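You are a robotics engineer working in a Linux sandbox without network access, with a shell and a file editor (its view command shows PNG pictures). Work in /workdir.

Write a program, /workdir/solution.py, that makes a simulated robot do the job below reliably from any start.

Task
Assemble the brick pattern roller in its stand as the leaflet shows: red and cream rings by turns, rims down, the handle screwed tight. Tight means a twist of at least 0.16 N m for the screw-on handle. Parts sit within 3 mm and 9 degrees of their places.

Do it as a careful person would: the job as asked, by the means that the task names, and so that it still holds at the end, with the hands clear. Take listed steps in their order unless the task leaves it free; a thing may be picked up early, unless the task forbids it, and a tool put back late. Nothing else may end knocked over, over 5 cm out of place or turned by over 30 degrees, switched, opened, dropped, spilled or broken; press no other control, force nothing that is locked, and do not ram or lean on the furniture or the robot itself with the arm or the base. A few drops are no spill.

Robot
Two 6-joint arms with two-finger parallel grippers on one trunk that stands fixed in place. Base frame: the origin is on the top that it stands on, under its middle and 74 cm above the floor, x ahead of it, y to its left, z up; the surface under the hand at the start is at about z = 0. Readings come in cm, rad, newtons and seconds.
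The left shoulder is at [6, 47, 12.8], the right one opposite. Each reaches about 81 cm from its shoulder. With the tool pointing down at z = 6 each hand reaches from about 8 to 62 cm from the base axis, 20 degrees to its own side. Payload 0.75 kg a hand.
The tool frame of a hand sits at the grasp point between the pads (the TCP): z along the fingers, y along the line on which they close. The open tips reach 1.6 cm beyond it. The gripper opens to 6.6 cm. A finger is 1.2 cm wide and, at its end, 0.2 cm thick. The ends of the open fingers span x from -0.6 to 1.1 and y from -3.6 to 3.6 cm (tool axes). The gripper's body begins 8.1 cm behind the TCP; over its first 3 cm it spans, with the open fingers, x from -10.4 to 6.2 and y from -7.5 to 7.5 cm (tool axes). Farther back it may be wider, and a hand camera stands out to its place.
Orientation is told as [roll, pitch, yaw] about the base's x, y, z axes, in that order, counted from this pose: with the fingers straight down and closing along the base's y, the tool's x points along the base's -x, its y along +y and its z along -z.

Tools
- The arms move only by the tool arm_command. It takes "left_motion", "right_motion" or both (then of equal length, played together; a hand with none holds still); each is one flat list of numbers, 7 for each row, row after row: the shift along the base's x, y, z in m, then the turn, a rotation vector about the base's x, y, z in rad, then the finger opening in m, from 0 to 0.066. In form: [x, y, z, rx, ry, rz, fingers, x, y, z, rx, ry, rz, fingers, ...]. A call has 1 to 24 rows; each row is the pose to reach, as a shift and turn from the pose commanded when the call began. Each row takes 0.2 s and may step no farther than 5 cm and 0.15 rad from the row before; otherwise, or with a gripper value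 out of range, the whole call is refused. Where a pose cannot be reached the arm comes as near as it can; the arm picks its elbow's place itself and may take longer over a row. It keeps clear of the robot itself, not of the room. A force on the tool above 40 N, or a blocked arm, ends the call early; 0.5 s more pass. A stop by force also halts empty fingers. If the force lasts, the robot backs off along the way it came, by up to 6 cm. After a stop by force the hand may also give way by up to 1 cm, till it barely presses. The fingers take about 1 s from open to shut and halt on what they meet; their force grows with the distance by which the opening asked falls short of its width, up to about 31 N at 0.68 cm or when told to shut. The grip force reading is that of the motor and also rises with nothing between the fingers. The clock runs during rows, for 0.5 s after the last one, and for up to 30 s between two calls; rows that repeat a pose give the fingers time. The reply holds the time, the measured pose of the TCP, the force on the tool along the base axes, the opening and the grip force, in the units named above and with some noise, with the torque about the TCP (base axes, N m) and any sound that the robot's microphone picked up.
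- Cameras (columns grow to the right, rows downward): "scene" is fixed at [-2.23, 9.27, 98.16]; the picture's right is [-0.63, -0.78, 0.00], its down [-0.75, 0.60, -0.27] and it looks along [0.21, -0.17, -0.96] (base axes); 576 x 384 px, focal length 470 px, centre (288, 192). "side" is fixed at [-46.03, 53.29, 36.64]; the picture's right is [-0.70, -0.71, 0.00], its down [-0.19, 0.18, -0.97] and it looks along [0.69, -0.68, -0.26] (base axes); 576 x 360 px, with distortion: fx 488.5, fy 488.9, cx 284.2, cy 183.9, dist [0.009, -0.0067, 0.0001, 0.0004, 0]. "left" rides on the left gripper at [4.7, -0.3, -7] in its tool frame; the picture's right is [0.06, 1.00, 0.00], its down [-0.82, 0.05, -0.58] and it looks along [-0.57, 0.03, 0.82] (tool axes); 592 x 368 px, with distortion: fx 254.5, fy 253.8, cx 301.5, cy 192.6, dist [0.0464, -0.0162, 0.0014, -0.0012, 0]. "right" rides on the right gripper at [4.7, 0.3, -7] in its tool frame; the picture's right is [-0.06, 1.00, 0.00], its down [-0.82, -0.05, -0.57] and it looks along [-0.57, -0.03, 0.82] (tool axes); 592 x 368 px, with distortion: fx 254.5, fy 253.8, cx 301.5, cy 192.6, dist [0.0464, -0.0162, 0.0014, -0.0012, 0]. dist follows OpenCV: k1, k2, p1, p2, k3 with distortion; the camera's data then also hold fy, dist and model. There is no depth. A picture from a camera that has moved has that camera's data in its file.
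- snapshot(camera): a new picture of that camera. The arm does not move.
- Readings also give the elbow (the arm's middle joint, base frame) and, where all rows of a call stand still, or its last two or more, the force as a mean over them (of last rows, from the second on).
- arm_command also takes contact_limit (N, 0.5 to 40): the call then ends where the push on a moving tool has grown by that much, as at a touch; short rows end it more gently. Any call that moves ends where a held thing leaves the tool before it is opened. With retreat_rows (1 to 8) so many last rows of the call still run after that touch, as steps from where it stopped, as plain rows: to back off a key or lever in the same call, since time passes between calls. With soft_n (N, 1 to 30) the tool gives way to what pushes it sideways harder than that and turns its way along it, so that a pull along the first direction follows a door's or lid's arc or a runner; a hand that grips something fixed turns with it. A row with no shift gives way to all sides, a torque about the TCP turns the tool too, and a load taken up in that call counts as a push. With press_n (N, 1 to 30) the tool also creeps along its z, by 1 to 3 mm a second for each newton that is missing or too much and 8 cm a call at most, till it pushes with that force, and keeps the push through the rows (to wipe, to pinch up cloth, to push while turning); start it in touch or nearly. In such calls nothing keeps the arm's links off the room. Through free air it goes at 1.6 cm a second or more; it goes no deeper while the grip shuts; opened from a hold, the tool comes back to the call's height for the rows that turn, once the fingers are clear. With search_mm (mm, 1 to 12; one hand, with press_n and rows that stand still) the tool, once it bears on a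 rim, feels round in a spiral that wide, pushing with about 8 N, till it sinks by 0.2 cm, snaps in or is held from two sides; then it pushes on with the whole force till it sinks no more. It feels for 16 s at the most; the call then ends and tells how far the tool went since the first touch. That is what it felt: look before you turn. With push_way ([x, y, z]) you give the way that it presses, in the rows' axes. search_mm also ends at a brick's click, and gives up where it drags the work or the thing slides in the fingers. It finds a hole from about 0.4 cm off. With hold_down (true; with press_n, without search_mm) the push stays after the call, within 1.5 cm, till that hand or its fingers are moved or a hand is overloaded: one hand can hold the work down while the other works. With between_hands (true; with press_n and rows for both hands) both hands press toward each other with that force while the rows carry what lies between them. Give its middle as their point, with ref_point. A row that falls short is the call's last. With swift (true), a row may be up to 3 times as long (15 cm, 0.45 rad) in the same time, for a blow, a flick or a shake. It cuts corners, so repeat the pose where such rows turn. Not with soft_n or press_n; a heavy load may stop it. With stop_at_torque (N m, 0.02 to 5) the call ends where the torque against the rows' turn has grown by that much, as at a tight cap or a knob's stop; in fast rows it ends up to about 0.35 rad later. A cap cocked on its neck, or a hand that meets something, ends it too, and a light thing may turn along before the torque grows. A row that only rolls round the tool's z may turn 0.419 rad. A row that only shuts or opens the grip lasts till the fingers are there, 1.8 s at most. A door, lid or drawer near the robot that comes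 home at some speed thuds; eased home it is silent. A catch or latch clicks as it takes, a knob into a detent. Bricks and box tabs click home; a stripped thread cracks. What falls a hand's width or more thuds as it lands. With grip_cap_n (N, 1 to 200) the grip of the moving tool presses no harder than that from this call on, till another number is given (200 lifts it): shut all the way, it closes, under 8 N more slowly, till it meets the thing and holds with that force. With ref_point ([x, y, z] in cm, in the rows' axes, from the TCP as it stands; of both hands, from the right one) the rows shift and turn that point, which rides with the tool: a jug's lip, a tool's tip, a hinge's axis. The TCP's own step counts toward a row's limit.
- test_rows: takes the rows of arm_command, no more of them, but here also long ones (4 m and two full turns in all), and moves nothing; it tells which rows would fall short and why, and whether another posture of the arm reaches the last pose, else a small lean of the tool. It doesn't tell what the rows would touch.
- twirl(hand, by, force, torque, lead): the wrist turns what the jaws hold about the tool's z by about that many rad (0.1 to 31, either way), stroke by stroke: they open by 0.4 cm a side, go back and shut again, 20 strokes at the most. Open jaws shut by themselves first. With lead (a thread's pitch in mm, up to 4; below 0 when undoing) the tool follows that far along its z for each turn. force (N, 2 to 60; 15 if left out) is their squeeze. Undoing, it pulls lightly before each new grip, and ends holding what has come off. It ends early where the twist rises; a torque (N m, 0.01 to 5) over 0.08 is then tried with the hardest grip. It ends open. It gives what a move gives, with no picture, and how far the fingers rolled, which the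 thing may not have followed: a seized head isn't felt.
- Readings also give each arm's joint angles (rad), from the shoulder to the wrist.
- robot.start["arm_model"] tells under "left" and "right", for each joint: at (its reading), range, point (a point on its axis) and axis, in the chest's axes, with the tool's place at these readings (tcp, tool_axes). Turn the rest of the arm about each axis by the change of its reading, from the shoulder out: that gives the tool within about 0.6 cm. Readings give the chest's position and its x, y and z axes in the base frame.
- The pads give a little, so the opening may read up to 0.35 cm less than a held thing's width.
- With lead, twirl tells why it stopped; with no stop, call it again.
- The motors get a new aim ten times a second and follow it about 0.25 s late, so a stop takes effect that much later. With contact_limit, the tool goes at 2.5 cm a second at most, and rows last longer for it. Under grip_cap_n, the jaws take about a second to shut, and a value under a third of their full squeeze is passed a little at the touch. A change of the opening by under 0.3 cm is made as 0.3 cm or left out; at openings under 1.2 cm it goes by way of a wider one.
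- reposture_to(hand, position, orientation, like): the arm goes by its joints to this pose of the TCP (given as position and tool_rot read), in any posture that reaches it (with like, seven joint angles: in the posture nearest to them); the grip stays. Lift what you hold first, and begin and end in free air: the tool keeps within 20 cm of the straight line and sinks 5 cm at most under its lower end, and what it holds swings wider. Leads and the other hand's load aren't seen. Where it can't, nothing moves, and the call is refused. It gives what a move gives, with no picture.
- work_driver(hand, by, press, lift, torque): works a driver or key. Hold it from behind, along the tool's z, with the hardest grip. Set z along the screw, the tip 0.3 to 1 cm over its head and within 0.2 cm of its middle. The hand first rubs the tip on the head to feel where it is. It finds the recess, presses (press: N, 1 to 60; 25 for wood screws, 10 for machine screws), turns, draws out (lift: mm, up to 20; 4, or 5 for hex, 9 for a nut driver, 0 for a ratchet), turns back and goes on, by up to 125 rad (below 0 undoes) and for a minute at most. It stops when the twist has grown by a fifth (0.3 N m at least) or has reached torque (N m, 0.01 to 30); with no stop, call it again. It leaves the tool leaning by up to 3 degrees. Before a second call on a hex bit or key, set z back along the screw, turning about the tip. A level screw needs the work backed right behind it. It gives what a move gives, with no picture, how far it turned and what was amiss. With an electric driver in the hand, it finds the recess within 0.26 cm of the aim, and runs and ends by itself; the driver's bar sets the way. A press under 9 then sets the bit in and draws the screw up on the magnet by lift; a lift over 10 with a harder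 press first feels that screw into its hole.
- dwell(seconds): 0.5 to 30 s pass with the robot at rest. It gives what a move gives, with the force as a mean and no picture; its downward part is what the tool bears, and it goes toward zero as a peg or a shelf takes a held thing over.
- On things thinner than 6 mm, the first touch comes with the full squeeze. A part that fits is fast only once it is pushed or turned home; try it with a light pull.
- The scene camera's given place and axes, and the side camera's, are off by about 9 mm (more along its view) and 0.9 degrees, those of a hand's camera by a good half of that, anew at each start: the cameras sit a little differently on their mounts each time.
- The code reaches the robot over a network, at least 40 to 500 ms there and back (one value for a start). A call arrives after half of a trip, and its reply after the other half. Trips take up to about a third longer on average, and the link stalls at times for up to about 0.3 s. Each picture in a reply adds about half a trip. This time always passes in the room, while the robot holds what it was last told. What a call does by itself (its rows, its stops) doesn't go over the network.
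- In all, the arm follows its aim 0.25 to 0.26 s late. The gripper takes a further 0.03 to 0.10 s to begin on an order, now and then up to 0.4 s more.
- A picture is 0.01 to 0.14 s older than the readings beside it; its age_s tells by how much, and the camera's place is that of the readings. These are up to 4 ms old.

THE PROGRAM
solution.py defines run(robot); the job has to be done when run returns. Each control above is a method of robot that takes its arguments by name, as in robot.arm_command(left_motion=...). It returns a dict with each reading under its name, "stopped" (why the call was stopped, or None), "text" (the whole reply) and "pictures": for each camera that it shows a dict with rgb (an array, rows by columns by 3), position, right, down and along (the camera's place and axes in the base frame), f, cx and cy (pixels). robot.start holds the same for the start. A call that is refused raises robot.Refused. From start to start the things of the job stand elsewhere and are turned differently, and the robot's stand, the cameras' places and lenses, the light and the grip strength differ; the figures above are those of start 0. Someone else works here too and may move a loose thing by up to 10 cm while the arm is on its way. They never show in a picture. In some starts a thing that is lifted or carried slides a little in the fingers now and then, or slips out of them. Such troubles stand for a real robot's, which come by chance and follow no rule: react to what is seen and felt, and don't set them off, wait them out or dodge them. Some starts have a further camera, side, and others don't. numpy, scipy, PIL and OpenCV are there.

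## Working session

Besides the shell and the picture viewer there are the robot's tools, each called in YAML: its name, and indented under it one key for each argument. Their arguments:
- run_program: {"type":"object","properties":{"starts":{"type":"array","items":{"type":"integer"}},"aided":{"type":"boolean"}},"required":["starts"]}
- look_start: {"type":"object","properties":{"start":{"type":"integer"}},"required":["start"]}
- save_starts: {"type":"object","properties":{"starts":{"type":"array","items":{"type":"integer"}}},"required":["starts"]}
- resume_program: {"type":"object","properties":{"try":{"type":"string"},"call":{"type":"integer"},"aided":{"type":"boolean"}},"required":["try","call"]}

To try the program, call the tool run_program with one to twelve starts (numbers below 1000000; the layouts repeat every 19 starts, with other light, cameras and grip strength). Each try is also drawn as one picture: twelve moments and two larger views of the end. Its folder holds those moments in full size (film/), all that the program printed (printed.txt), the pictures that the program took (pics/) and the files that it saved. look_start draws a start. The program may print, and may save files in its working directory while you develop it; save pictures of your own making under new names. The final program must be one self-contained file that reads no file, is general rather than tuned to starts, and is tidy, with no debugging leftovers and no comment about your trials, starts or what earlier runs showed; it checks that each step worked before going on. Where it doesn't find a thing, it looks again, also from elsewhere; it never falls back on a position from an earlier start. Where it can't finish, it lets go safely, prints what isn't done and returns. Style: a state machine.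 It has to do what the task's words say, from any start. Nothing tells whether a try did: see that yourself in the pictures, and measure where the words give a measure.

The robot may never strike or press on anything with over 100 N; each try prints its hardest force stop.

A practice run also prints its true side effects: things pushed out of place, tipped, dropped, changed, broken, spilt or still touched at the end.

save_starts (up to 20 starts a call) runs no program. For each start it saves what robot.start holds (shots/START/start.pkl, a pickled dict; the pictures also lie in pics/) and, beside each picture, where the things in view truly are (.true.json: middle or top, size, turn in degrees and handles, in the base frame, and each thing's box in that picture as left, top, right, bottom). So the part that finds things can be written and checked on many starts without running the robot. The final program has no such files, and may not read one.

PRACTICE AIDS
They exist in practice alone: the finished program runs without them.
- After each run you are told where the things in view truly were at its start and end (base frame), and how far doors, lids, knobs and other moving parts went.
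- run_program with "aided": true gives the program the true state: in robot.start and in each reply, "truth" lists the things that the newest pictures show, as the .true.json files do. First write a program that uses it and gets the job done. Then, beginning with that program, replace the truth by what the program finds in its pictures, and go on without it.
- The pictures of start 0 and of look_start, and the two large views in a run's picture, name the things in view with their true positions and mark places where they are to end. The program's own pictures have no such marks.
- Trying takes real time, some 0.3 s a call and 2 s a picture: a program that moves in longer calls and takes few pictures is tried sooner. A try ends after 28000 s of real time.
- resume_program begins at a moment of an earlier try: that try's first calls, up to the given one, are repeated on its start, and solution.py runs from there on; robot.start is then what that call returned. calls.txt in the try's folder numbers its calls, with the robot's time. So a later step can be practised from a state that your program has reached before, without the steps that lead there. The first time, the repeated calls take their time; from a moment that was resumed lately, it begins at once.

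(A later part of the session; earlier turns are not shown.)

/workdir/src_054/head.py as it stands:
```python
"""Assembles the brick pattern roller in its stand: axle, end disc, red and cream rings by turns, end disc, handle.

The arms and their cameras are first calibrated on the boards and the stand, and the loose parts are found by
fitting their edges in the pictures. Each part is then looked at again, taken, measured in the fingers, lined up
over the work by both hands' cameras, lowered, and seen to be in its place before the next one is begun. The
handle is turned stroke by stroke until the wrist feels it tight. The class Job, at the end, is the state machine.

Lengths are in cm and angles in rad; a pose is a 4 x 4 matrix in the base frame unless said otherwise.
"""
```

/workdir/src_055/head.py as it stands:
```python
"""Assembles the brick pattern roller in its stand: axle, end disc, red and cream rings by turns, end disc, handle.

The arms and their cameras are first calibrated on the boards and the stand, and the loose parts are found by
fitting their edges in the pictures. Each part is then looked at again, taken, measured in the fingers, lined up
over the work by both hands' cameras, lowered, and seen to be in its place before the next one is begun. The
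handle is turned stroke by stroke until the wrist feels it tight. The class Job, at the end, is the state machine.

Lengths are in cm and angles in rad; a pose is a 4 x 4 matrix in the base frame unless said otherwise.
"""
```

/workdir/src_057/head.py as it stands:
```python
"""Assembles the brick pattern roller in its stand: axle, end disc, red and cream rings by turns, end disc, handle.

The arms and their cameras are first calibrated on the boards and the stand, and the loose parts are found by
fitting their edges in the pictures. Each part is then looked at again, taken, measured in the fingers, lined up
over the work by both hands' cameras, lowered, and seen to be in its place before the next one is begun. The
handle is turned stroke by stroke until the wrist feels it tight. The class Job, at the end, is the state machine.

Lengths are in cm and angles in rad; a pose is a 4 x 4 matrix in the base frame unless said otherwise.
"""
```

run_program:
  starts: [6014,6015,6018,6019,6022,6023,6024,6025,6026,6027,6028,6029]

```text
start 6014: the program ran to its end; ended at 1571 s after 875 calls; force stops 0; side effects: none; picture: runs/057_start6014/film.png
truly, at the start (base frame, cm): roller stand middle [16.6, 0.9, 2.5], turned -98.0 degrees; roller axle middle [24.9, -23.2, 8.3], turned -92.0 degrees; end disc middle [11.1, -14.2, 1.3], turned -92.0 degrees; red pattern ring middle [6.0, 24.3, 1.2], turned 78.0 degrees; cream pattern ring middle [19.5, 17.0, 1.4], turned -90.0 degrees; red pattern ring middle [11.0, 17.0, 1.4], turned -90.0 degrees; cream pattern ring middle [27.0, 31.5, 1.2], turned -59.0 degrees; red pattern ring middle [19.5, 26.0, 1.4], turned -90.0 degrees; cream pattern ring middle [29.8, 21.3, 1.4], turned 156.0 degrees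; end disc middle [25.1, -14.7, 1.3], turned -92.0 degrees; screw-on handle middle [10.8, -23.2, 3.6], turned -92.0 degrees; roller leaflet middle [47.0, -4.7, 13.3], turned -88.0 degrees; axle parts board middle [19.0, -19.0, 1.9], turned -92.0 degrees; ring parts board middle [19.5, 21.5, 0.4], turned -90.0 degrees; sealed plaster tub middle [48.5, 61.5, 6.4], turned -75.0 degrees; grey trial tile middle [51.0, -36.5, 0.4], turned -99.0 degrees
truly, at the end (base frame, cm): roller stand middle [16.6, 1.1, 2.5], turned -100.0 degrees; roller axle middle [16.6, 1.1, 9.1], turned -12.0 degrees; end disc middle [16.6, 1.1, 15.1], turned -106.0 degrees; red pattern ring middle [16.6, 1.1, 13.0], turned 76.0 degrees; cream pattern ring middle [16.6, 1.1, 14.1], turned -105.0 degrees; red pattern ring middle [16.7, 1.2, 8.6], turned -103.0 degrees; cream pattern ring middle [16.6, 1.2, 11.9], turned 76.0 degrees; red pattern ring middle [16.7, 1.1, 10.8], turned -104.0 degrees; cream pattern ring middle [16.7, 1.2, 9.7], turned -103.0 degrees; end disc middle [16.7, 1.2, 7.6], turned -102.0 degrees; screw-on handle middle [16.6, 1.1, 18.3], turned -37.0 degrees; ring parts board middle [19.5, 21.5, 0.4], turned -90.0 degrees; axle parts board middle [18.8, -19.3, 1.9], turned -92.0 degrees; sealed plaster tub middle [48.5, 61.5, 6.4], turned -75.0 degrees; grey trial tile middle [51.0, -36.5, 0.4], turned -99.0 degrees; red trial tile middle [51.0, -53.5, 0.4], turned -84.0 degrees
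Setback: the axle slipped out of the fingers.
Setback: the axle is not to be seen on the work.
Setback: the axle did not go on.
Setback: the handle slipped out of the fingers.
Setback: the handle is not to be seen on the work.
Setback: the handle lay awkwardly.
The roller is assembled, and its handle is tightened to 0.30 N m.

start 6015: the program ran to its end; ended at 1268 s after 854 calls; force stops 0; side effects: none; picture: runs/057_start6015/film.png
truly, at the start (base frame, cm): roller stand middle [17.5, -3.8, 2.5], turned -76.0 degrees; roller axle middle [43.1, -32.5, 1.4], turned -98.0 degrees; end disc middle [11.5, -19.0, 1.3], turned -90.0 degrees; red pattern ring middle [10.5, 18.8, 1.4], turned 4.0 degrees; cream pattern ring middle [19.8, 12.3, 1.4], turned -92.0 degrees; red pattern ring middle [11.3, 12.5, 1.4], turned -92.0 degrees; cream pattern ring middle [27.0, 24.8, 1.4], turned 122.0 degrees; red pattern ring middle [18.8, 26.9, 1.2], turned 96.0 degrees; cream pattern ring middle [29.6, 12.2, 1.4], turned 82.0 degrees; end disc middle [25.5, -19.0, 1.3], turned -90.0 degrees; screw-on handle middle [11.5, -28.0, 3.6], turned -90.0 degrees; roller leaflet middle [48.0, -2.9, 13.3], turned -91.0 degrees; ring parts board middle [20.0, 16.8, 0.4], turned -92.0 degrees; axle parts board middle [19.5, -23.5, 1.9], turned -90.0 degrees; grey trial tile middle [51.0, -41.6, 0.4], turned -98.0 degrees
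truly, at the end (base frame, cm): roller stand middle [17.5, -3.8, 2.5], turned -76.0 degrees; roller axle middle [17.5, -3.8, 9.1], turned 12.0 degrees; end disc middle [17.5, -3.8, 15.1], turned -82.0 degrees; red pattern ring middle [17.5, -3.8, 10.8], turned 10.0 degrees; cream pattern ring middle [17.5, -3.8, 14.1], turned -82.0 degrees; red pattern ring middle [17.5, -3.8, 13.0], turned -81.0 degrees; cream pattern ring middle [17.5, -3.8, 11.9], turned 99.0 degrees; red pattern ring middle [17.5, -3.7, 8.6], turned -169.0 degrees; cream pattern ring middle [17.5, -3.8, 9.7], turned -170.0 degrees; end disc middle [17.5, -3.8, 7.6], turned -79.0 degrees; screw-on handle middle [17.5, -3.8, 18.3], turned -134.0 degrees; axle parts board middle [19.5, -23.6, 1.9], turned -90.0 degrees; sealed plaster tub middle [48.5, 56.5, 6.4], turned -75.0 degrees; ring parts board middle [20.0, 16.8, 0.4], turned -92.0 degrees; grey trial tile middle [51.0, -41.6, 0.4], turned -98.0 degrees; red trial tile middle [51.0, -58.5, 0.4], turned -84.0 degrees
Setback: the axle lay awkwardly.
Setback: the axle slipped out of the fingers.
Setback: the axle is not to be seen on the work.
Setback: the axle did not go on.
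Setback: the axle did not go on.
Setback: the axle did not go on.
Setback: the handle slipped out of the fingers.
Setback: the handle is not to be seen on the work.
The roller is assembled, and its handle is tightened to 0.34 N m.

start 6018: the program ran to its end; ended at 1522 s after 835 calls; force stops 0; side effects: none; picture: runs/057_start6018/film.png
truly, at the start (base frame, cm): roller stand middle [16.1, -3.1, 2.5], turned -99.0 degrees; roller axle middle [24.9, -27.9, 8.3], turned -88.0 degrees; end disc middle [10.6, -19.8, 1.3], turned -88.0 degrees; red pattern ring middle [13.6, 20.6, 1.4], turned -77.0 degrees; cream pattern ring middle [19.8, 13.2, 1.4], turned -92.0 degrees; red pattern ring middle [11.3, 13.6, 1.4], turned -92.0 degrees; cream pattern ring middle [28.6, 21.9, 1.4], turned -92.0 degrees; red pattern ring middle [20.6, 20.0, 1.4], turned -178.0 degrees; cream pattern ring middle [32.7, 14.0, 1.4], turned 65.0 degrees; end disc middle [32.4, -23.5, 1.1], turned -83.0 degrees; screw-on handle middle [10.9, -28.8, 3.6], turned -88.0 degrees; roller leaflet middle [47.5, -4.1, 13.3], turned -89.0 degrees; axle parts board middle [18.8, -24.1, 1.9], turned -88.0 degrees; ring parts board middle [20.0, 17.7, 0.4], turned -92.0 degrees; grey trial tile middle [51.0, -41.5, 0.4], turned -99.0 degrees
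truly, at the end (base frame, cm): roller stand middle [16.1, -3.0, 2.5], turned -99.0 degrees; roller axle middle [16.1, -3.0, 9.1], turned -11.0 degrees; end disc middle [16.1, -3.0, 15.1], turned -105.0 degrees; red pattern ring middle [16.1, -3.0, 10.8], turned -13.0 degrees; cream pattern ring middle [16.1, -3.0, 14.1], turned -104.0 degrees; red pattern ring middle [16.0, -3.0, 8.6], turned -103.0 degrees; cream pattern ring middle [16.1, -3.0, 11.9], turned -104.0 degrees; red pattern ring middle [16.1, -3.1, 13.0], turned 166.0 degrees; cream pattern ring middle [16.1, -3.0, 9.7], turned 167.0 degrees; end disc middle [16.0, -3.0, 7.6], turned 78.0 degrees; screw-on handle middle [16.1, -3.0, 18.3], turned 36.0 degrees; axle parts board middle [18.7, -24.1, 1.9], turned -88.0 degrees; sealed plaster tub middle [48.5, 56.5, 6.4], turned -75.0 degrees; ring parts board middle [19.9, 17.7, 0.4], turned -92.0 degrees; grey trial tile middle [51.0, -41.5, 0.4], turned -99.0 degrees; red trial tile middle [51.0, -58.5, 0.4], turned -84.0 degrees
Setback: the axle slipped out of the fingers.
Setback: the axle is not to be seen on the work.
Setback: the handle slipped out of the fingers.
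Setback: the handle is not to be seen on the work.
Setback: the handle lay awkwardly.
The roller is assembled, and its handle is tightened to 0.32 N m.

start 6019: the program ran to its end; ended at 1495 s after 884 calls; force stops 0; side effects: none; picture: runs/057_start6019/film.png
truly, at the start (base frame, cm): roller stand middle [15.6, -0.6, 2.5], turned -92.0 degrees; roller axle middle [38.4, -19.7, 5.8], turned -87.0 degrees; end disc middle [10.8, -14.8, 1.3], turned -88.0 degrees; red pattern ring middle [9.4, 24.2, 1.4], turned 135.0 degrees; cream pattern ring middle [22.4, 17.9, 1.4], turned -15.0 degrees; red pattern ring middle [11.0, 17.0, 1.4], turned -90.0 degrees; cream pattern ring middle [24.7, 28.8, 1.4], turned -70.0 degrees; red pattern ring middle [17.8, 27.6, 1.4], turned 100.0 degrees; cream pattern ring middle [30.8, 21.3, 1.4], turned 103.0 degrees; end disc middle [24.7, -14.3, 1.3], turned -88.0 degrees; screw-on handle middle [11.1, -23.8, 3.6], turned -88.0 degrees; roller leaflet middle [47.4, 0.3, 13.3], turned -89.0 degrees; axle parts board middle [18.9, -19.0, 1.9], turned -88.0 degrees; ring parts board middle [19.5, 21.5, 0.4], turned -90.0 degrees; grey trial tile middle [51.0, -36.5, 0.4], turned -99.0 degrees
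truly, at the end (base frame, cm): roller stand middle [15.6, -0.6, 2.5], turned -92.0 degrees; roller axle middle [15.6, -0.6, 9.1], turned 86.0 degrees; end disc middle [15.6, -0.7, 7.7], turned -94.0 degrees; red pattern ring middle [15.6, -0.6, 10.8], turned 173.0 degrees; cream pattern ring middle [15.6, -0.6, 11.9], turned 83.0 degrees; red pattern ring middle [15.6, -0.7, 8.6], turned -94.0 degrees; cream pattern ring middle [15.6, -0.6, 14.1], turned -97.0 degrees; red pattern ring middle [15.6, -0.6, 13.0], turned 84.0 degrees; cream pattern ring middle [15.6, -0.6, 9.7], turned 85.0 degrees; end disc middle [15.6, -0.6, 15.1], turned -98.0 degrees; screw-on handle middle [15.6, -0.6, 18.3], turned -8.0 degrees; ring parts board middle [19.5, 21.7, 0.4], turned -90.0 degrees; axle parts board middle [18.9, -19.0, 1.9], turned -88.0 degrees; sealed plaster tub middle [48.5, 61.5, 6.4], turned -75.0 degrees; grey trial tile middle [51.0, -36.5, 0.4], turned -99.0 degrees; red trial tile middle [51.0, -53.5, 0.4], turned -84.0 degrees
Setback: the axle slipped out of the fingers.
Setback: the axle is not to be seen on the work.
Setback: the axle did not go on.
Setback: the axle did not go on.
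Setback: the handle slipped out of the fingers.
Setback: the handle is not to be seen on the work.
The roller is assembled, and its handle is tightened to 0.36 N m.

start 6022: the program ran to its end; ended at 1272 s after 818 calls; force stops 0; side effects: none; picture: runs/057_start6022/film.png
truly, at the start (base frame, cm): roller stand middle [16.7, 2.2, 2.5], turned -89.0 degrees; roller axle middle [25.5, -22.5, 8.3], turned -90.0 degrees; end disc middle [33.3, -13.3, 1.1], turned 0.0 degrees; red pattern ring middle [7.4, 25.9, 1.4], turned -180.0 degrees; cream pattern ring middle [23.0, 20.3, 1.4], turned -40.0 degrees; red pattern ring middle [11.0, 17.0, 1.4], turned -90.0 degrees; cream pattern ring middle [27.0, 31.3, 1.3], turned 71.0 degrees; red pattern ring middle [19.3, 28.8, 1.4], turned 72.0 degrees; cream pattern ring middle [32.4, 16.9, 1.4], turned 176.0 degrees; end disc middle [25.5, -14.0, 1.3], turned -90.0 degrees; screw-on handle middle [11.5, -23.0, 3.6], turned -90.0 degrees; roller leaflet middle [47.9, 0.0, 13.3], turned -88.0 degrees; axle parts board middle [19.5, -18.5, 1.9], turned -90.0 degrees; ring parts board middle [19.5, 21.5, 0.4], turned -90.0 degrees; grey trial tile middle [51.0, -36.5, 0.4], turned -99.0 degrees; sealed plaster tub middle [48.5, 61.5, 6.4], turned -75.0 degrees
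truly, at the end (base frame, cm): roller stand middle [16.7, 2.2, 2.5], turned -89.0 degrees; roller axle middle [16.7, 2.2, 9.1], turned -1.0 degrees; end disc middle [16.7, 2.2, 7.6], turned 178.0 degrees; red pattern ring middle [16.7, 2.2, 13.0], turned 176.0 degrees; cream pattern ring middle [16.7, 2.2, 14.1], turned 85.0 degrees; red pattern ring middle [16.7, 2.2, 10.8], turned -93.0 degrees; cream pattern ring middle [16.8, 2.2, 9.7], turned 177.0 degrees; red pattern ring middle [16.7, 2.2, 8.6], turned 87.0 degrees; cream pattern ring middle [16.7, 2.2, 11.9], turned 176.0 degrees; end disc middle [16.7, 2.2, 15.1], turned 174.0 degrees; screw-on handle middle [16.7, 2.2, 18.3], turned -26.0 degrees; ring parts board middle [19.5, 21.5, 0.4], turned -90.0 degrees; axle parts board middle [19.7, -19.1, 1.9], turned -92.0 degrees; sealed plaster tub middle [48.5, 61.5, 6.4], turned -75.0 degrees; grey trial tile middle [51.0, -36.5, 0.4], turned -99.0 degrees; red trial tile middle [51.0, -53.5, 0.4], turned -84.0 degrees
Setback: the axle slipped out of the fingers.
Setback: the axle is not to be seen on the work.
Setback: the axle slipped out of the fingers.
The roller is assembled, and its handle is tightened to 0.33 N m.

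start 6023: the program ran to its end; ended at 1757 s after 1015 calls; force stops 2, the hardest at 43 N; side effects: none; picture: runs/057_start6023/film.png
truly, at the start (base frame, cm): roller stand middle [17.3, -2.1, 2.5], turned -89.0 degrees; roller axle middle [25.5, -27.5, 8.3], turned -90.0 degrees; end disc middle [11.5, -19.0, 1.3], turned -90.0 degrees; red pattern ring middle [11.0, 21.0, 1.4], turned -90.0 degrees; cream pattern ring middle [17.7, 12.0, 1.4], turned 1.0 degrees; red pattern ring middle [8.7, 13.3, 1.4], turned 76.0 degrees; cream pattern ring middle [28.0, 21.0, 1.4], turned -90.0 degrees; red pattern ring middle [20.9, 24.8, 1.4], turned -85.0 degrees; cream pattern ring middle [26.3, 12.9, 1.4], turned -59.0 degrees; end disc middle [25.5, -19.0, 1.3], turned -90.0 degrees; screw-on handle middle [11.5, -28.0, 3.6], turned -90.0 degrees; roller leaflet middle [46.6, -9.7, 13.3], turned -89.0 degrees; ring parts board middle [19.5, 16.5, 0.4], turned -90.0 degrees; axle parts board middle [19.5, -23.5, 1.9], turned -90.0 degrees; grey trial tile middle [51.0, -41.5, 0.4], turned -99.0 degrees
truly, at the end (base frame, cm): roller stand middle [17.4, -2.1, 2.5], turned -88.0 degrees; roller axle middle [17.4, -2.1, 9.1], turned 0.0 degrees; end disc middle [17.3, -2.0, 7.7], turned -90.0 degrees; red pattern ring middle [17.4, -2.0, 10.8], turned -91.0 degrees; cream pattern ring middle [17.4, -2.1, 11.9], turned -2.0 degrees; red pattern ring middle [17.4, -2.1, 13.0], turned 87.0 degrees; cream pattern ring middle [17.4, -2.1, 14.1], turned -93.0 degrees; red pattern ring middle [17.3, -2.0, 8.6], turned -90.0 degrees; cream pattern ring middle [17.3, -2.0, 9.7], turned 180.0 degrees; end disc middle [17.4, -2.1, 15.1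], turned 176.0 degrees; screw-on handle middle [17.4, -2.1, 18.3], turned -124.0 degrees; axle parts board middle [19.5, -23.5, 1.9], turned -90.0 degrees; sealed plaster tub middle [48.5, 56.5, 6.4], turned -75.0 degrees; grey trial tile middle [51.0, -41.5, 0.4], turned -99.0 degrees; ring parts board middle [19.5, 16.5, 0.4], turned -90.0 degrees; red trial tile middle [51.0, -58.5, 0.4], turned -84.0 degrees
Setback: the axle slipped out of the fingers.
Setback: the axle is not to be seen on the work.
Setback: the red ring is not as it was seen.
Setback: the handle slipped out of the fingers.
Setback: the handle is not to be seen on the work.
Setback: the fingers did not get round the handle.
Setback: the fingers did not get round the handle.
Setback: the handle lay awkwardly.
Setback: the handle did not take the thread.
The roller is assembled, and its handle is tightened to 0.36 N m.

start 6024: the program ran to its end; ended at 1416 s after 896 calls; force stops 0; side effects: none; picture: runs/057_start6024/film.png
truly, at the start (base frame, cm): roller stand middle [17.5, -2.0, 2.5], turned -97.0 degrees; roller axle middle [43.8, -21.1, 1.4], turned -73.0 degrees; end disc middle [11.5, -19.0, 1.3], turned -90.0 degrees; red pattern ring middle [11.2, 22.1, 1.4], turned -90.0 degrees; cream pattern ring middle [18.2, 14.4, 1.4], turned 76.0 degrees; red pattern ring middle [11.1, 13.1, 1.4], turned -90.0 degrees; cream pattern ring middle [31.2, 23.1, 1.4], turned -78.0 degrees; red pattern ring middle [19.7, 22.1, 1.4], turned -90.0 degrees; cream pattern ring middle [33.3, 11.1, 1.2], turned 60.0 degrees; end disc middle [25.5, -19.0, 1.3], turned -90.0 degrees; screw-on handle middle [11.5, -28.0, 3.6], turned -90.0 degrees; roller leaflet middle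 [48.6, 1.3, 13.3], turned -90.0 degrees; ring parts board middle [19.7, 17.6, 0.4], turned -90.0 degrees; axle parts board middle [19.5, -23.5, 1.9], turned -90.0 degrees; grey trial tile middle [51.0, -41.5, 0.4], turned -99.0 degrees
truly, at the end (base frame, cm): roller stand middle [17.5, -2.0, 2.5], turned -97.0 degrees; roller axle middle [17.5, -2.0, 9.1], turned 81.0 degrees; end disc middle [17.5, -2.0, 7.7], turned -99.0 degrees; red pattern ring middle [17.5, -2.0, 8.6], turned -7.0 degrees; cream pattern ring middle [17.5, -2.0, 11.9], turned 80.0 degrees; red pattern ring middle [17.5, -2.0, 13.0], turned -11.0 degrees; cream pattern ring middle [17.5, -2.0, 14.1], turned -101.0 degrees; red pattern ring middle [17.5, -2.0, 10.8], turned -100.0 degrees; cream pattern ring middle [17.5, -2.1, 9.7], turned -99.0 degrees; end disc middle [17.5, -2.0, 15.1], turned 168.0 degrees; screw-on handle middle [17.5, -2.0, 18.3], turned -10.0 degrees; axle parts board middle [19.5, -23.5, 1.9], turned -90.0 degrees; sealed plaster tub middle [48.5, 56.5, 6.4], turned -75.0 degrees; ring parts board middle [19.7, 17.6, 0.4], turned -90.0 degrees; grey trial tile middle [51.1, -41.6, 0.4], turned -100.0 degrees; red trial tile middle [51.0, -58.5, 0.4], turned -84.0 degrees
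Setback: the axle lay awkwardly.
Setback: the axle slipped out of the fingers.
Setback: the axle is not to be seen on the work.
Setback: the axle is not to be seen on the work.
Setback: the axle lay awkwardly.
The roller is assembled, and its handle is tightened to 0.38 N m.

start 6025: the program ran to its end; ended at 5224 s after 2382 calls; force stops 0; side effects: none; picture: runs/057_start6025/film.png
truly, at the start (base frame, cm): roller stand middle [28.5, -9.1, 2.5], turned -82.0 degrees; roller axle middle [35.5, -32.5, 8.3], turned -90.0 degrees; end disc middle [21.5, -24.0, 1.3], turned -90.0 degrees; red pattern ring middle [16.6, 16.8, 1.4], turned 90.0 degrees; cream pattern ring middle [29.5, 7.0, 1.4], turned -90.0 degrees; red pattern ring middle [21.0, 7.0, 1.4], turned -90.0 degrees; cream pattern ring middle [38.0, 16.0, 1.4], turned -90.0 degrees; red pattern ring middle [29.2, 19.3, 1.4], turned 170.0 degrees; cream pattern ring middle [39.1, 8.5, 1.4], turned 108.0 degrees; end disc middle [35.5, -24.0, 1.3], turned -90.0 degrees; screw-on handle middle [21.5, -33.0, 3.6], turned -90.0 degrees; ring parts board middle [29.5, 11.5, 0.4], turned -90.0 degrees; axle parts board middle [29.5, -28.5, 1.9], turned -90.0 degrees; roller leaflet middle [57.1, -10.6, 13.3], turned -86.0 degrees
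truly, at the end (base frame, cm): roller stand middle [28.5, -9.1, 2.5], turned -82.0 degrees; roller axle middle [23.3, -30.5, 2.1], turned -155.0 degrees; end disc middle [22.4, -21.0, 1.3], turned -85.0 degrees; red pattern ring middle [16.6, 16.8, 1.4], turned 90.0 degrees; cream pattern ring middle [29.5, 7.0, 1.4], turned -90.0 degrees; red pattern ring middle [21.0, 7.0, 1.4], turned -90.0 degrees; cream pattern ring middle [38.0, 16.0, 1.4], turned -90.0 degrees; red pattern ring middle [29.2, 19.3, 1.4], turned 170.0 degrees; cream pattern ring middle [39.1, 8.5, 1.4], turned 108.0 degrees; end disc middle [35.5, -24.1, 1.3], turned -90.0 degrees; screw-on handle middle [21.7, -33.5, 3.6], turned -82.0 degrees; axle parts board middle [29.5, -28.5, 1.9], turned -90.0 degrees; sealed plaster tub middle [58.5, 51.5, 6.4], turned -75.0 degrees; ring parts board middle [29.5, 11.5, 0.4], turned -90.0 degrees
Setback: the axle slipped out of the fingers.
Setback: the axle is not to be seen on the work.
Setback: the axle is not to be seen on the work.
Setback: the axle is not to be seen on the work.
Setback: the axle is not to be seen on the work.
Setback: the axle is not to be seen on the work.
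Setback: the axle is not to be seen on the work.
Setback: the axle is not to be seen on the work.
Setback: the axle is not to be seen on the work.
Setback: the axle is not to be seen on the work.
Setback: the axle is not to be seen on the work.
Setback: the axle is not to be seen on the work.
Setback: the axle is not to be seen on the work.
Setback: the axle is not to be seen on the work.
Setback: the axle is not to be seen on the work.
Setback: the axle is not to be seen on the work.
Setback: the axle is not to be seen on the work.
Stopped: the axle is not to be seen on the work. Still to be put on: axle, end disc, red ring, cream ring, red ring, cream ring, red ring, cream ring, end disc, handle. The handle is not screwed home.

start 6026: the program ran to its end; ended at 2124 s after 1091 calls; force stops 0; side effects: none; picture: runs/057_start6026/film.png
truly, at the start (base frame, cm): roller stand middle [14.4, 3.8, 2.5], turned -88.0 degrees; roller axle middle [20.5, -22.5, 8.3], turned -90.0 degrees; end disc middle [6.5, -14.0, 1.3], turned -90.0 degrees; red pattern ring middle [6.7, 24.1, 1.4], turned 31.0 degrees; cream pattern ring middle [14.5, 17.0, 1.4], turned -90.0 degrees; red pattern ring middle [6.0, 17.0, 1.4], turned -90.0 degrees; cream pattern ring middle [27.8, 31.9, 1.1], turned 89.0 degrees; red pattern ring middle [14.1, 30.9, 1.4], turned -69.0 degrees; cream pattern ring middle [22.8, 21.5, 1.4], turned -174.0 degrees; end disc middle [20.5, -14.0, 1.3], turned -90.0 degrees; screw-on handle middle [6.5, -23.0, 3.6], turned -90.0 degrees; roller leaflet middle [40.1, 2.4, 13.3], turned -89.0 degrees; axle parts board middle [14.5, -18.5, 1.9], turned -90.0 degrees; ring parts board middle [14.5, 21.5, 0.4], turned -90.0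 degrees; sealed plaster tub middle [43.5, 61.5, 6.4], turned -75.0 degrees; grey trial tile middle [46.0, -36.5, 0.4], turned -99.0 degrees
truly, at the end (base frame, cm): roller stand middle [14.4, 3.8, 2.5], turned -88.0 degrees; roller axle middle [14.5, 3.8, 9.1], turned -178.0 degrees; end disc middle [14.5, 3.8, 15.1], turned -90.0 degrees; red pattern ring middle [14.5, 3.8, 10.8], turned 2.0 degrees; cream pattern ring middle [14.4, 3.8, 11.9], turned -88.0 degrees; red pattern ring middle [14.4, 3.8, 13.0], turned -88.0 degrees; cream pattern ring middle [14.4, 3.8, 9.7], turned -178.0 degrees; red pattern ring middle [14.5, 3.8, 8.6], turned -89.0 degrees; cream pattern ring middle [14.5, 3.7, 14.1], turned -179.0 degrees; end disc middle [14.4, 3.8, 7.6], turned -88.0 degrees; screw-on handle middle [4.2, -4.5, 1.3], turned 118.0 degrees; sealed plaster tub middle [43.5, 61.5, 6.4], turned -75.0 degrees; grey trial tile middle [46.0, -36.5, 0.4], turned -99.0 degrees; ring parts board middle [14.5, 21.5, 0.4], turned -90.0 degrees; red trial tile middle [46.0, -53.5, 0.4], turned -84.0 degrees; axle parts board middle [14.5, -18.5, 1.9], turned -90.0 degrees
Setback: the work is not to be seen below the axle.
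Setback: the axle slipped out of the fingers.
Setback: the axle is not to be seen on the work.
Setback: the axle did not go on.
Setback: the cream ring is not as it was seen.
Setback: the handle slipped out of the fingers.
Setback: the handle is not to be seen on the work.
Setback: no handle is within sight and reach.
Setback: no handle is within sight and reach.
Setback: no handle is within sight and reach.
Setback: no handle is within sight and reach.
Setback: no handle is within sight and reach.
Setback: no handle is within sight and reach.
Setback: no handle is within sight and reach.
Setback: no handle is within sight and reach.
Setback: no handle is within sight and reach.
Setback: no handle is within sight and reach.
Setback: no handle is within sight and reach.
Setback: no handle is within sight and reach.
Setback: no handle is within sight and reach.
Setback: no handle is within sight and reach.
Setback: no handle is within sight and reach.
Stopped: no handle is within sight and reach. Still to be put on: handle. The handle is not screwed home.

start 6027: the program ran to its end; ended at 1853 s after 1008 calls; force stops 1, the hardest at 40 N; side effects: none; picture: runs/057_start6027/film.png
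truly, at the start (base frame, cm): roller stand middle [21.4, -8.2, 2.5], turned -79.0 degrees; roller axle middle [44.5, -22.2, 5.7], turned -175.0 degrees; end disc middle [38.6, -30.4, 1.0], turned -177.0 degrees; red pattern ring middle [13.9, 16.0, 1.4], turned 135.0 degrees; cream pattern ring middle [24.5, 7.0, 1.4], turned -90.0 degrees; red pattern ring middle [16.0, 7.0, 1.4], turned -90.0 degrees; cream pattern ring middle [38.1, 10.6, 1.2], turned -91.0 degrees; red pattern ring middle [24.4, 17.2, 1.4], turned -27.0 degrees; cream pattern ring middle [30.8, 8.6, 1.4], turned 82.0 degrees; end disc middle [30.5, -24.0, 1.3], turned -90.0 degrees; screw-on handle middle [16.5, -33.0, 3.6], turned -90.0 degrees; roller leaflet middle [53.7, -5.8, 13.3], turned -89.0 degrees; ring parts board middle [24.5, 11.5, 0.4], turned -90.0 degrees; axle parts board middle [24.5, -28.5, 1.9], turned -90.0 degrees
truly, at the end (base frame, cm): roller stand middle [21.4, -8.2, 2.5], turned -79.0 degrees; roller axle middle [21.4, -8.2, 9.1], turned 99.0 degrees; end disc middle [21.4, -8.2, 7.7], turned -81.0 degrees; red pattern ring middle [21.4, -8.2, 10.8], turned -172.0 degrees; cream pattern ring middle [21.4, -8.2, 11.9], turned -83.0 degrees; red pattern ring middle [21.4, -8.2, 8.6], turned 9.0 degrees; cream pattern ring middle [21.4, -8.2, 9.7], turned -172.0 degrees; red pattern ring middle [21.3, -8.2, 13.0], turned 7.0 degrees; cream pattern ring middle [21.4, -8.2, 14.1], turned 96.0 degrees; end disc middle [21.4, -8.3, 15.1], turned 96.0 degrees; screw-on handle middle [21.4, -8.2, 18.3], turned -112.0 degrees; axle parts board middle [24.5, -28.5, 1.9], turned -90.0 degrees; sealed plaster tub middle [53.5, 51.5, 6.4], turned -75.0 degrees; ring parts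 board middle [24.5, 11.5, 0.4], turned -90.0 degrees; grey trial tile middle [56.0, -46.5, 0.4], turned -99.0 degrees
Setback: the axle slipped out of the fingers.
Setback: the axle is not to be seen on the work.
Setback: no axle is within sight and reach.
Setback: no axle is within sight and reach.
Setback: the axle did not go on.
Setback: the axle did not go on.
Setback: the axle did not go on.
Setback: the axle did not go on.
Setback: the handle slipped out of the fingers.
Setback: the handle is not to be seen on the work.
Setback: the handle is not as it was seen.
The roller is assembled, and its handle is tightened to 0.33 N m.

start 6028: the program ran to its end; ended at 1562 s after 854 calls; force stops 0; side effects: none; picture: runs/057_start6028/film.png
truly, at the start (base frame, cm): roller stand middle [22.1, -2.8, 2.5], turned -96.0 degrees; roller axle middle [43.6, -17.9, 5.8], turned 0.0 degrees; end disc middle [16.5, -19.0, 1.3], turned -90.0 degrees; red pattern ring middle [16.4, 19.3, 1.4], turned -109.0 degrees; cream pattern ring middle [24.5, 12.0, 1.4], turned -90.0 degrees; red pattern ring middle [16.0, 12.0, 1.4], turned -90.0 degrees; cream pattern ring middle [34.3, 22.8, 1.4], turned -139.0 degrees; red pattern ring middle [25.1, 26.2, 1.3], turned 141.0 degrees; cream pattern ring middle [33.0, 12.0, 1.4], turned -90.0 degrees; end disc middle [30.5, -19.0, 1.3], turned -90.0 degrees; screw-on handle middle [16.5, -28.0, 3.6], turned -90.0 degrees; roller leaflet middle [53.5, -5.8, 13.3], turned -91.0 degrees; axle parts board middle [24.5, -23.5, 1.9], turned -90.0 degrees; ring parts board middle [24.5, 16.5, 0.4], turned -90.0 degrees; grey trial tile middle [56.0, -41.5, 0.4], turned -99.0 degrees
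truly, at the end (base frame, cm): roller stand middle [22.1, -2.8, 2.5], turned -96.0 degrees; roller axle middle [22.1, -2.8, 9.1], turned -8.0 degrees; end disc middle [22.1, -2.8, 15.1], turned 168.0 degrees; red pattern ring middle [22.1, -2.8, 13.0], turned -101.0 degrees; cream pattern ring middle [22.1, -2.8, 11.9], turned -100.0 degrees; red pattern ring middle [22.1, -2.8, 10.8], turned -10.0 degrees; cream pattern ring middle [22.1, -2.8, 14.1], turned -101.0 degrees; red pattern ring middle [22.1, -2.8, 8.6], turned -99.0 degrees; cream pattern ring middle [22.1, -2.8, 9.7], turned 171.0 degrees; end disc middle [22.1, -2.8, 7.6], turned -99.0 degrees; screw-on handle middle [22.1, -2.8, 18.3], turned 55.0 degrees; axle parts board middle [24.5, -23.8, 1.9], turned -90.0 degrees; sealed plaster tub middle [53.5, 56.5, 6.4], turned -75.0 degrees; ring parts board middle [24.5, 16.5, 0.4], turned -90.0 degrees; grey trial tile middle [56.0, -41.5, 0.4], turned -99.0 degrees
Setback: the axle slipped out of the fingers.
Setback: the axle is not to be seen on the work.
Setback: the axle did not go on.
Setback: the end disc is not as it was seen.
Setback: the end disc slipped out of the fingers.
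Setback: the handle slipped out of the fingers.
Setback: the handle is not to be seen on the work.
The roller is assembled, and its handle is tightened to 0.36 N m.

start 6029: the program ran to its end; ended at 1820 s after 950 calls; force stops 0; side effects: none; picture: runs/057_start6029/film.png
truly, at the start (base frame, cm): roller stand middle [17.4, -5.5, 2.5], turned -90.0 degrees; roller axle middle [39.0, -18.1, 6.1], turned 88.0 degrees; end disc middle [33.2, -24.9, 1.1], turned 93.0 degrees; red pattern ring middle [6.2, 21.6, 1.3], turned -157.0 degrees; cream pattern ring middle [18.2, 12.5, 1.4], turned 103.0 degrees; red pattern ring middle [8.0, 12.5, 1.4], turned 171.0 degrees; cream pattern ring middle [28.0, 21.0, 1.4], turned -90.0 degrees; red pattern ring middle [18.4, 24.7, 1.4], turned 6.0 degrees; cream pattern ring middle [30.8, 12.8, 1.4], turned 60.0 degrees; end disc middle [25.5, -19.0, 1.3], turned -90.0 degrees; screw-on handle middle [11.5, -28.0, 3.6], turned -90.0 degrees; roller leaflet middle [47.7, -3.5, 13.3], turned -90.0 degrees; axle parts board middle [19.5, -23.5, 1.9], turned -90.0 degrees; ring parts board middle [19.5, 16.5, 0.4], turned -90.0 degrees; grey trial tile middle [51.0, -41.5, 0.4], turned -99.0 degrees
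truly, at the end (base frame, cm): roller stand middle [17.4, -5.5, 2.5], turned -90.0 degrees; roller axle middle [17.4, -5.5, 9.1], turned -2.0 degrees; end disc middle [17.4, -5.5, 7.6], turned 177.0 degrees; red pattern ring middle [17.4, -5.5, 10.8], turned -94.0 degrees; cream pattern ring middle [17.4, -5.5, 14.1], turned 85.0 degrees; red pattern ring middle [17.4, -5.5, 8.6], turned 177.0 degrees; cream pattern ring middle [17.4, -5.5, 11.9], turned -93.0 degrees; red pattern ring middle [17.4, -5.5, 13.0], turned -4.0 degrees; cream pattern ring middle [17.4, -5.5, 9.7], turned 87.0 degrees; end disc middle [17.4, -5.5, 15.1], turned 174.0 degrees; screw-on handle middle [17.4, -5.5, 18.3], turned 52.0 degrees; axle parts board middle [19.5, -23.9, 1.9], turned -90.0 degrees; sealed plaster tub middle [48.5, 56.5, 6.4], turned -75.0 degrees; grey trial tile middle [51.0, -41.5, 0.4], turned -99.0 degrees; ring parts board middle [19.5, 16.5, 0.4], turned -90.0 degrees; red trial tile middle [51.0, -58.5, 0.4], turned -84.0 degrees
Setback: the axle slipped out of the fingers.
Setback: the axle is not to be seen on the work.
Setback: the axle lay awkwardly.
Setback: the axle did not go on.
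Setback: the axle did not go on.
Setback: the cream ring is not as it was seen.
Setback: the handle slipped out of the fingers.
Setback: the handle is not to be seen on the work.
Setback: the handle lay awkwardly.
The roller is assembled, and its handle is tightened to 0.30 N m.
```

```bash
cd /workdir && ls && ls src && cat build.py && cat lint.py && wc -l src/*.py
```

```text
__pycache__
build.py
cal_an.py
cal_an2.py
cal_run.py
calib_dev.py
ck.py
col.py
dev.py
devtail.py
dims.py
e.py
ed.py
endshots.py
f.py
final_044.py
final_050.py
fing.py
fing2.py
g.py
g2.py
hdim.py
ih.py
kin.py
l.sh
lint.py
lo.py
m.py
mm.py
models_dev.py
mont.py
off.py
ov.py
patch_off.py
pics
probe_an.py
probe_an2.py
ringdim.py
runs
s.py
shots
solution.py
src
src_031
src_036
src_041
src_043
src_046
src_049
src_054
src_055
src_057
src_bak5
start0
stunt.py
stunt_drops3_off.py
stunt_drops_off.py
stunt_handle_off.py
stunt_off.py
t1.py
t10.py
t11.py
t12.py
t13.py
t14.py
t15.py
t16.py
t17.py
t18.py
t19.py
t2.py
t20.py
t21.py
t22.py
t23.py
t24.py
t25.py
t26.py
t27.py
t28.py
t29.py
t3.py
t30.py
t31.py
t32.py
t33.py
t34.py
t35.py
t36.py
t37.py
t38.py
t39.py
t4.py
t40.py
t41.py
t5.py
t6.py
t7.py
t8.py
t9.py
t_fing.py
t_scene.py
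t_scene2.py
v
__pycache__
arm.py
geom.py
head.py
job.py
kinds.py
kinematics.py
planner.py
shapes.py
survey.py
vision.py
world.py
import sys,re
mods=['geom','shapes','vision','kinds','kinematics','arm','world','survey','planner','job']
final='final' in sys.argv
parts=[open('/workdir/src/head.py').read().strip()]
for m in mods:
    lines=[l for l in open(f'/workdir/src/{m}.py').read().split('\n') if not re.match(r'from (%s) import'%'|'.join(mods),l)]
    if final: lines=[l for l in lines if not l.rstrip().endswith('# DEV')]
    parts.append('\n'.join(lines).strip())
s=parts[0]+'\n'+'\n\n\n'.join(parts[1:])+'\n'
s=re.sub(r'\n{4,}','\n\n\n',s)
if not final: s+=open('/workdir/devtail.py').read()
open('/workdir/solution.py','w').write(s)
compile(s,'solution.py','exec'); print(s.count('\n'),'lines')
import ast,re
s=open('/workdir/solution.py').read()
t=ast.parse(s)
for f in ast.walk(t):
    if isinstance(f,ast.FunctionDef):
        loads={n.id for n in ast.walk(f) if isinstance(n,ast.Name) and isinstance(n.ctx,ast.Load)}
        stores={n.id for n in ast.walk(f) if isinstance(n,ast.Name) and isinstance(n.ctx,ast.Store)}
        args={a.arg for a in f.args.args+f.args.kwonlyargs}
        un=(stores|args)-loads-{'_','self'}
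        if un: print(f.name,f.lineno,un)
attrs_store={n.attr for n in ast.walk(t) if isinstance(n,ast.Attribute) and isinstance(n.ctx,ast.Store)}
attrs_load={n.attr for n in ast.walk(t) if isinstance(n,ast.Attribute) and isinstance(n.ctx,ast.Load)}
print('attrs never read',attrs_store-attrs_load)
for i,l in enumerate(s.split('\n'),1):
    if len(l)>128: print(i,len(l))
   233 src/arm.py
   124 src/geom.py
     9 src/head.py
   637 src/job.py
    59 src/kinds.py
    57 src/kinematics.py
   126 src/planner.py
   119 src/shapes.py
   323 src/survey.py
   211 src/vision.py
   167 src/world.py
  2065 total
```

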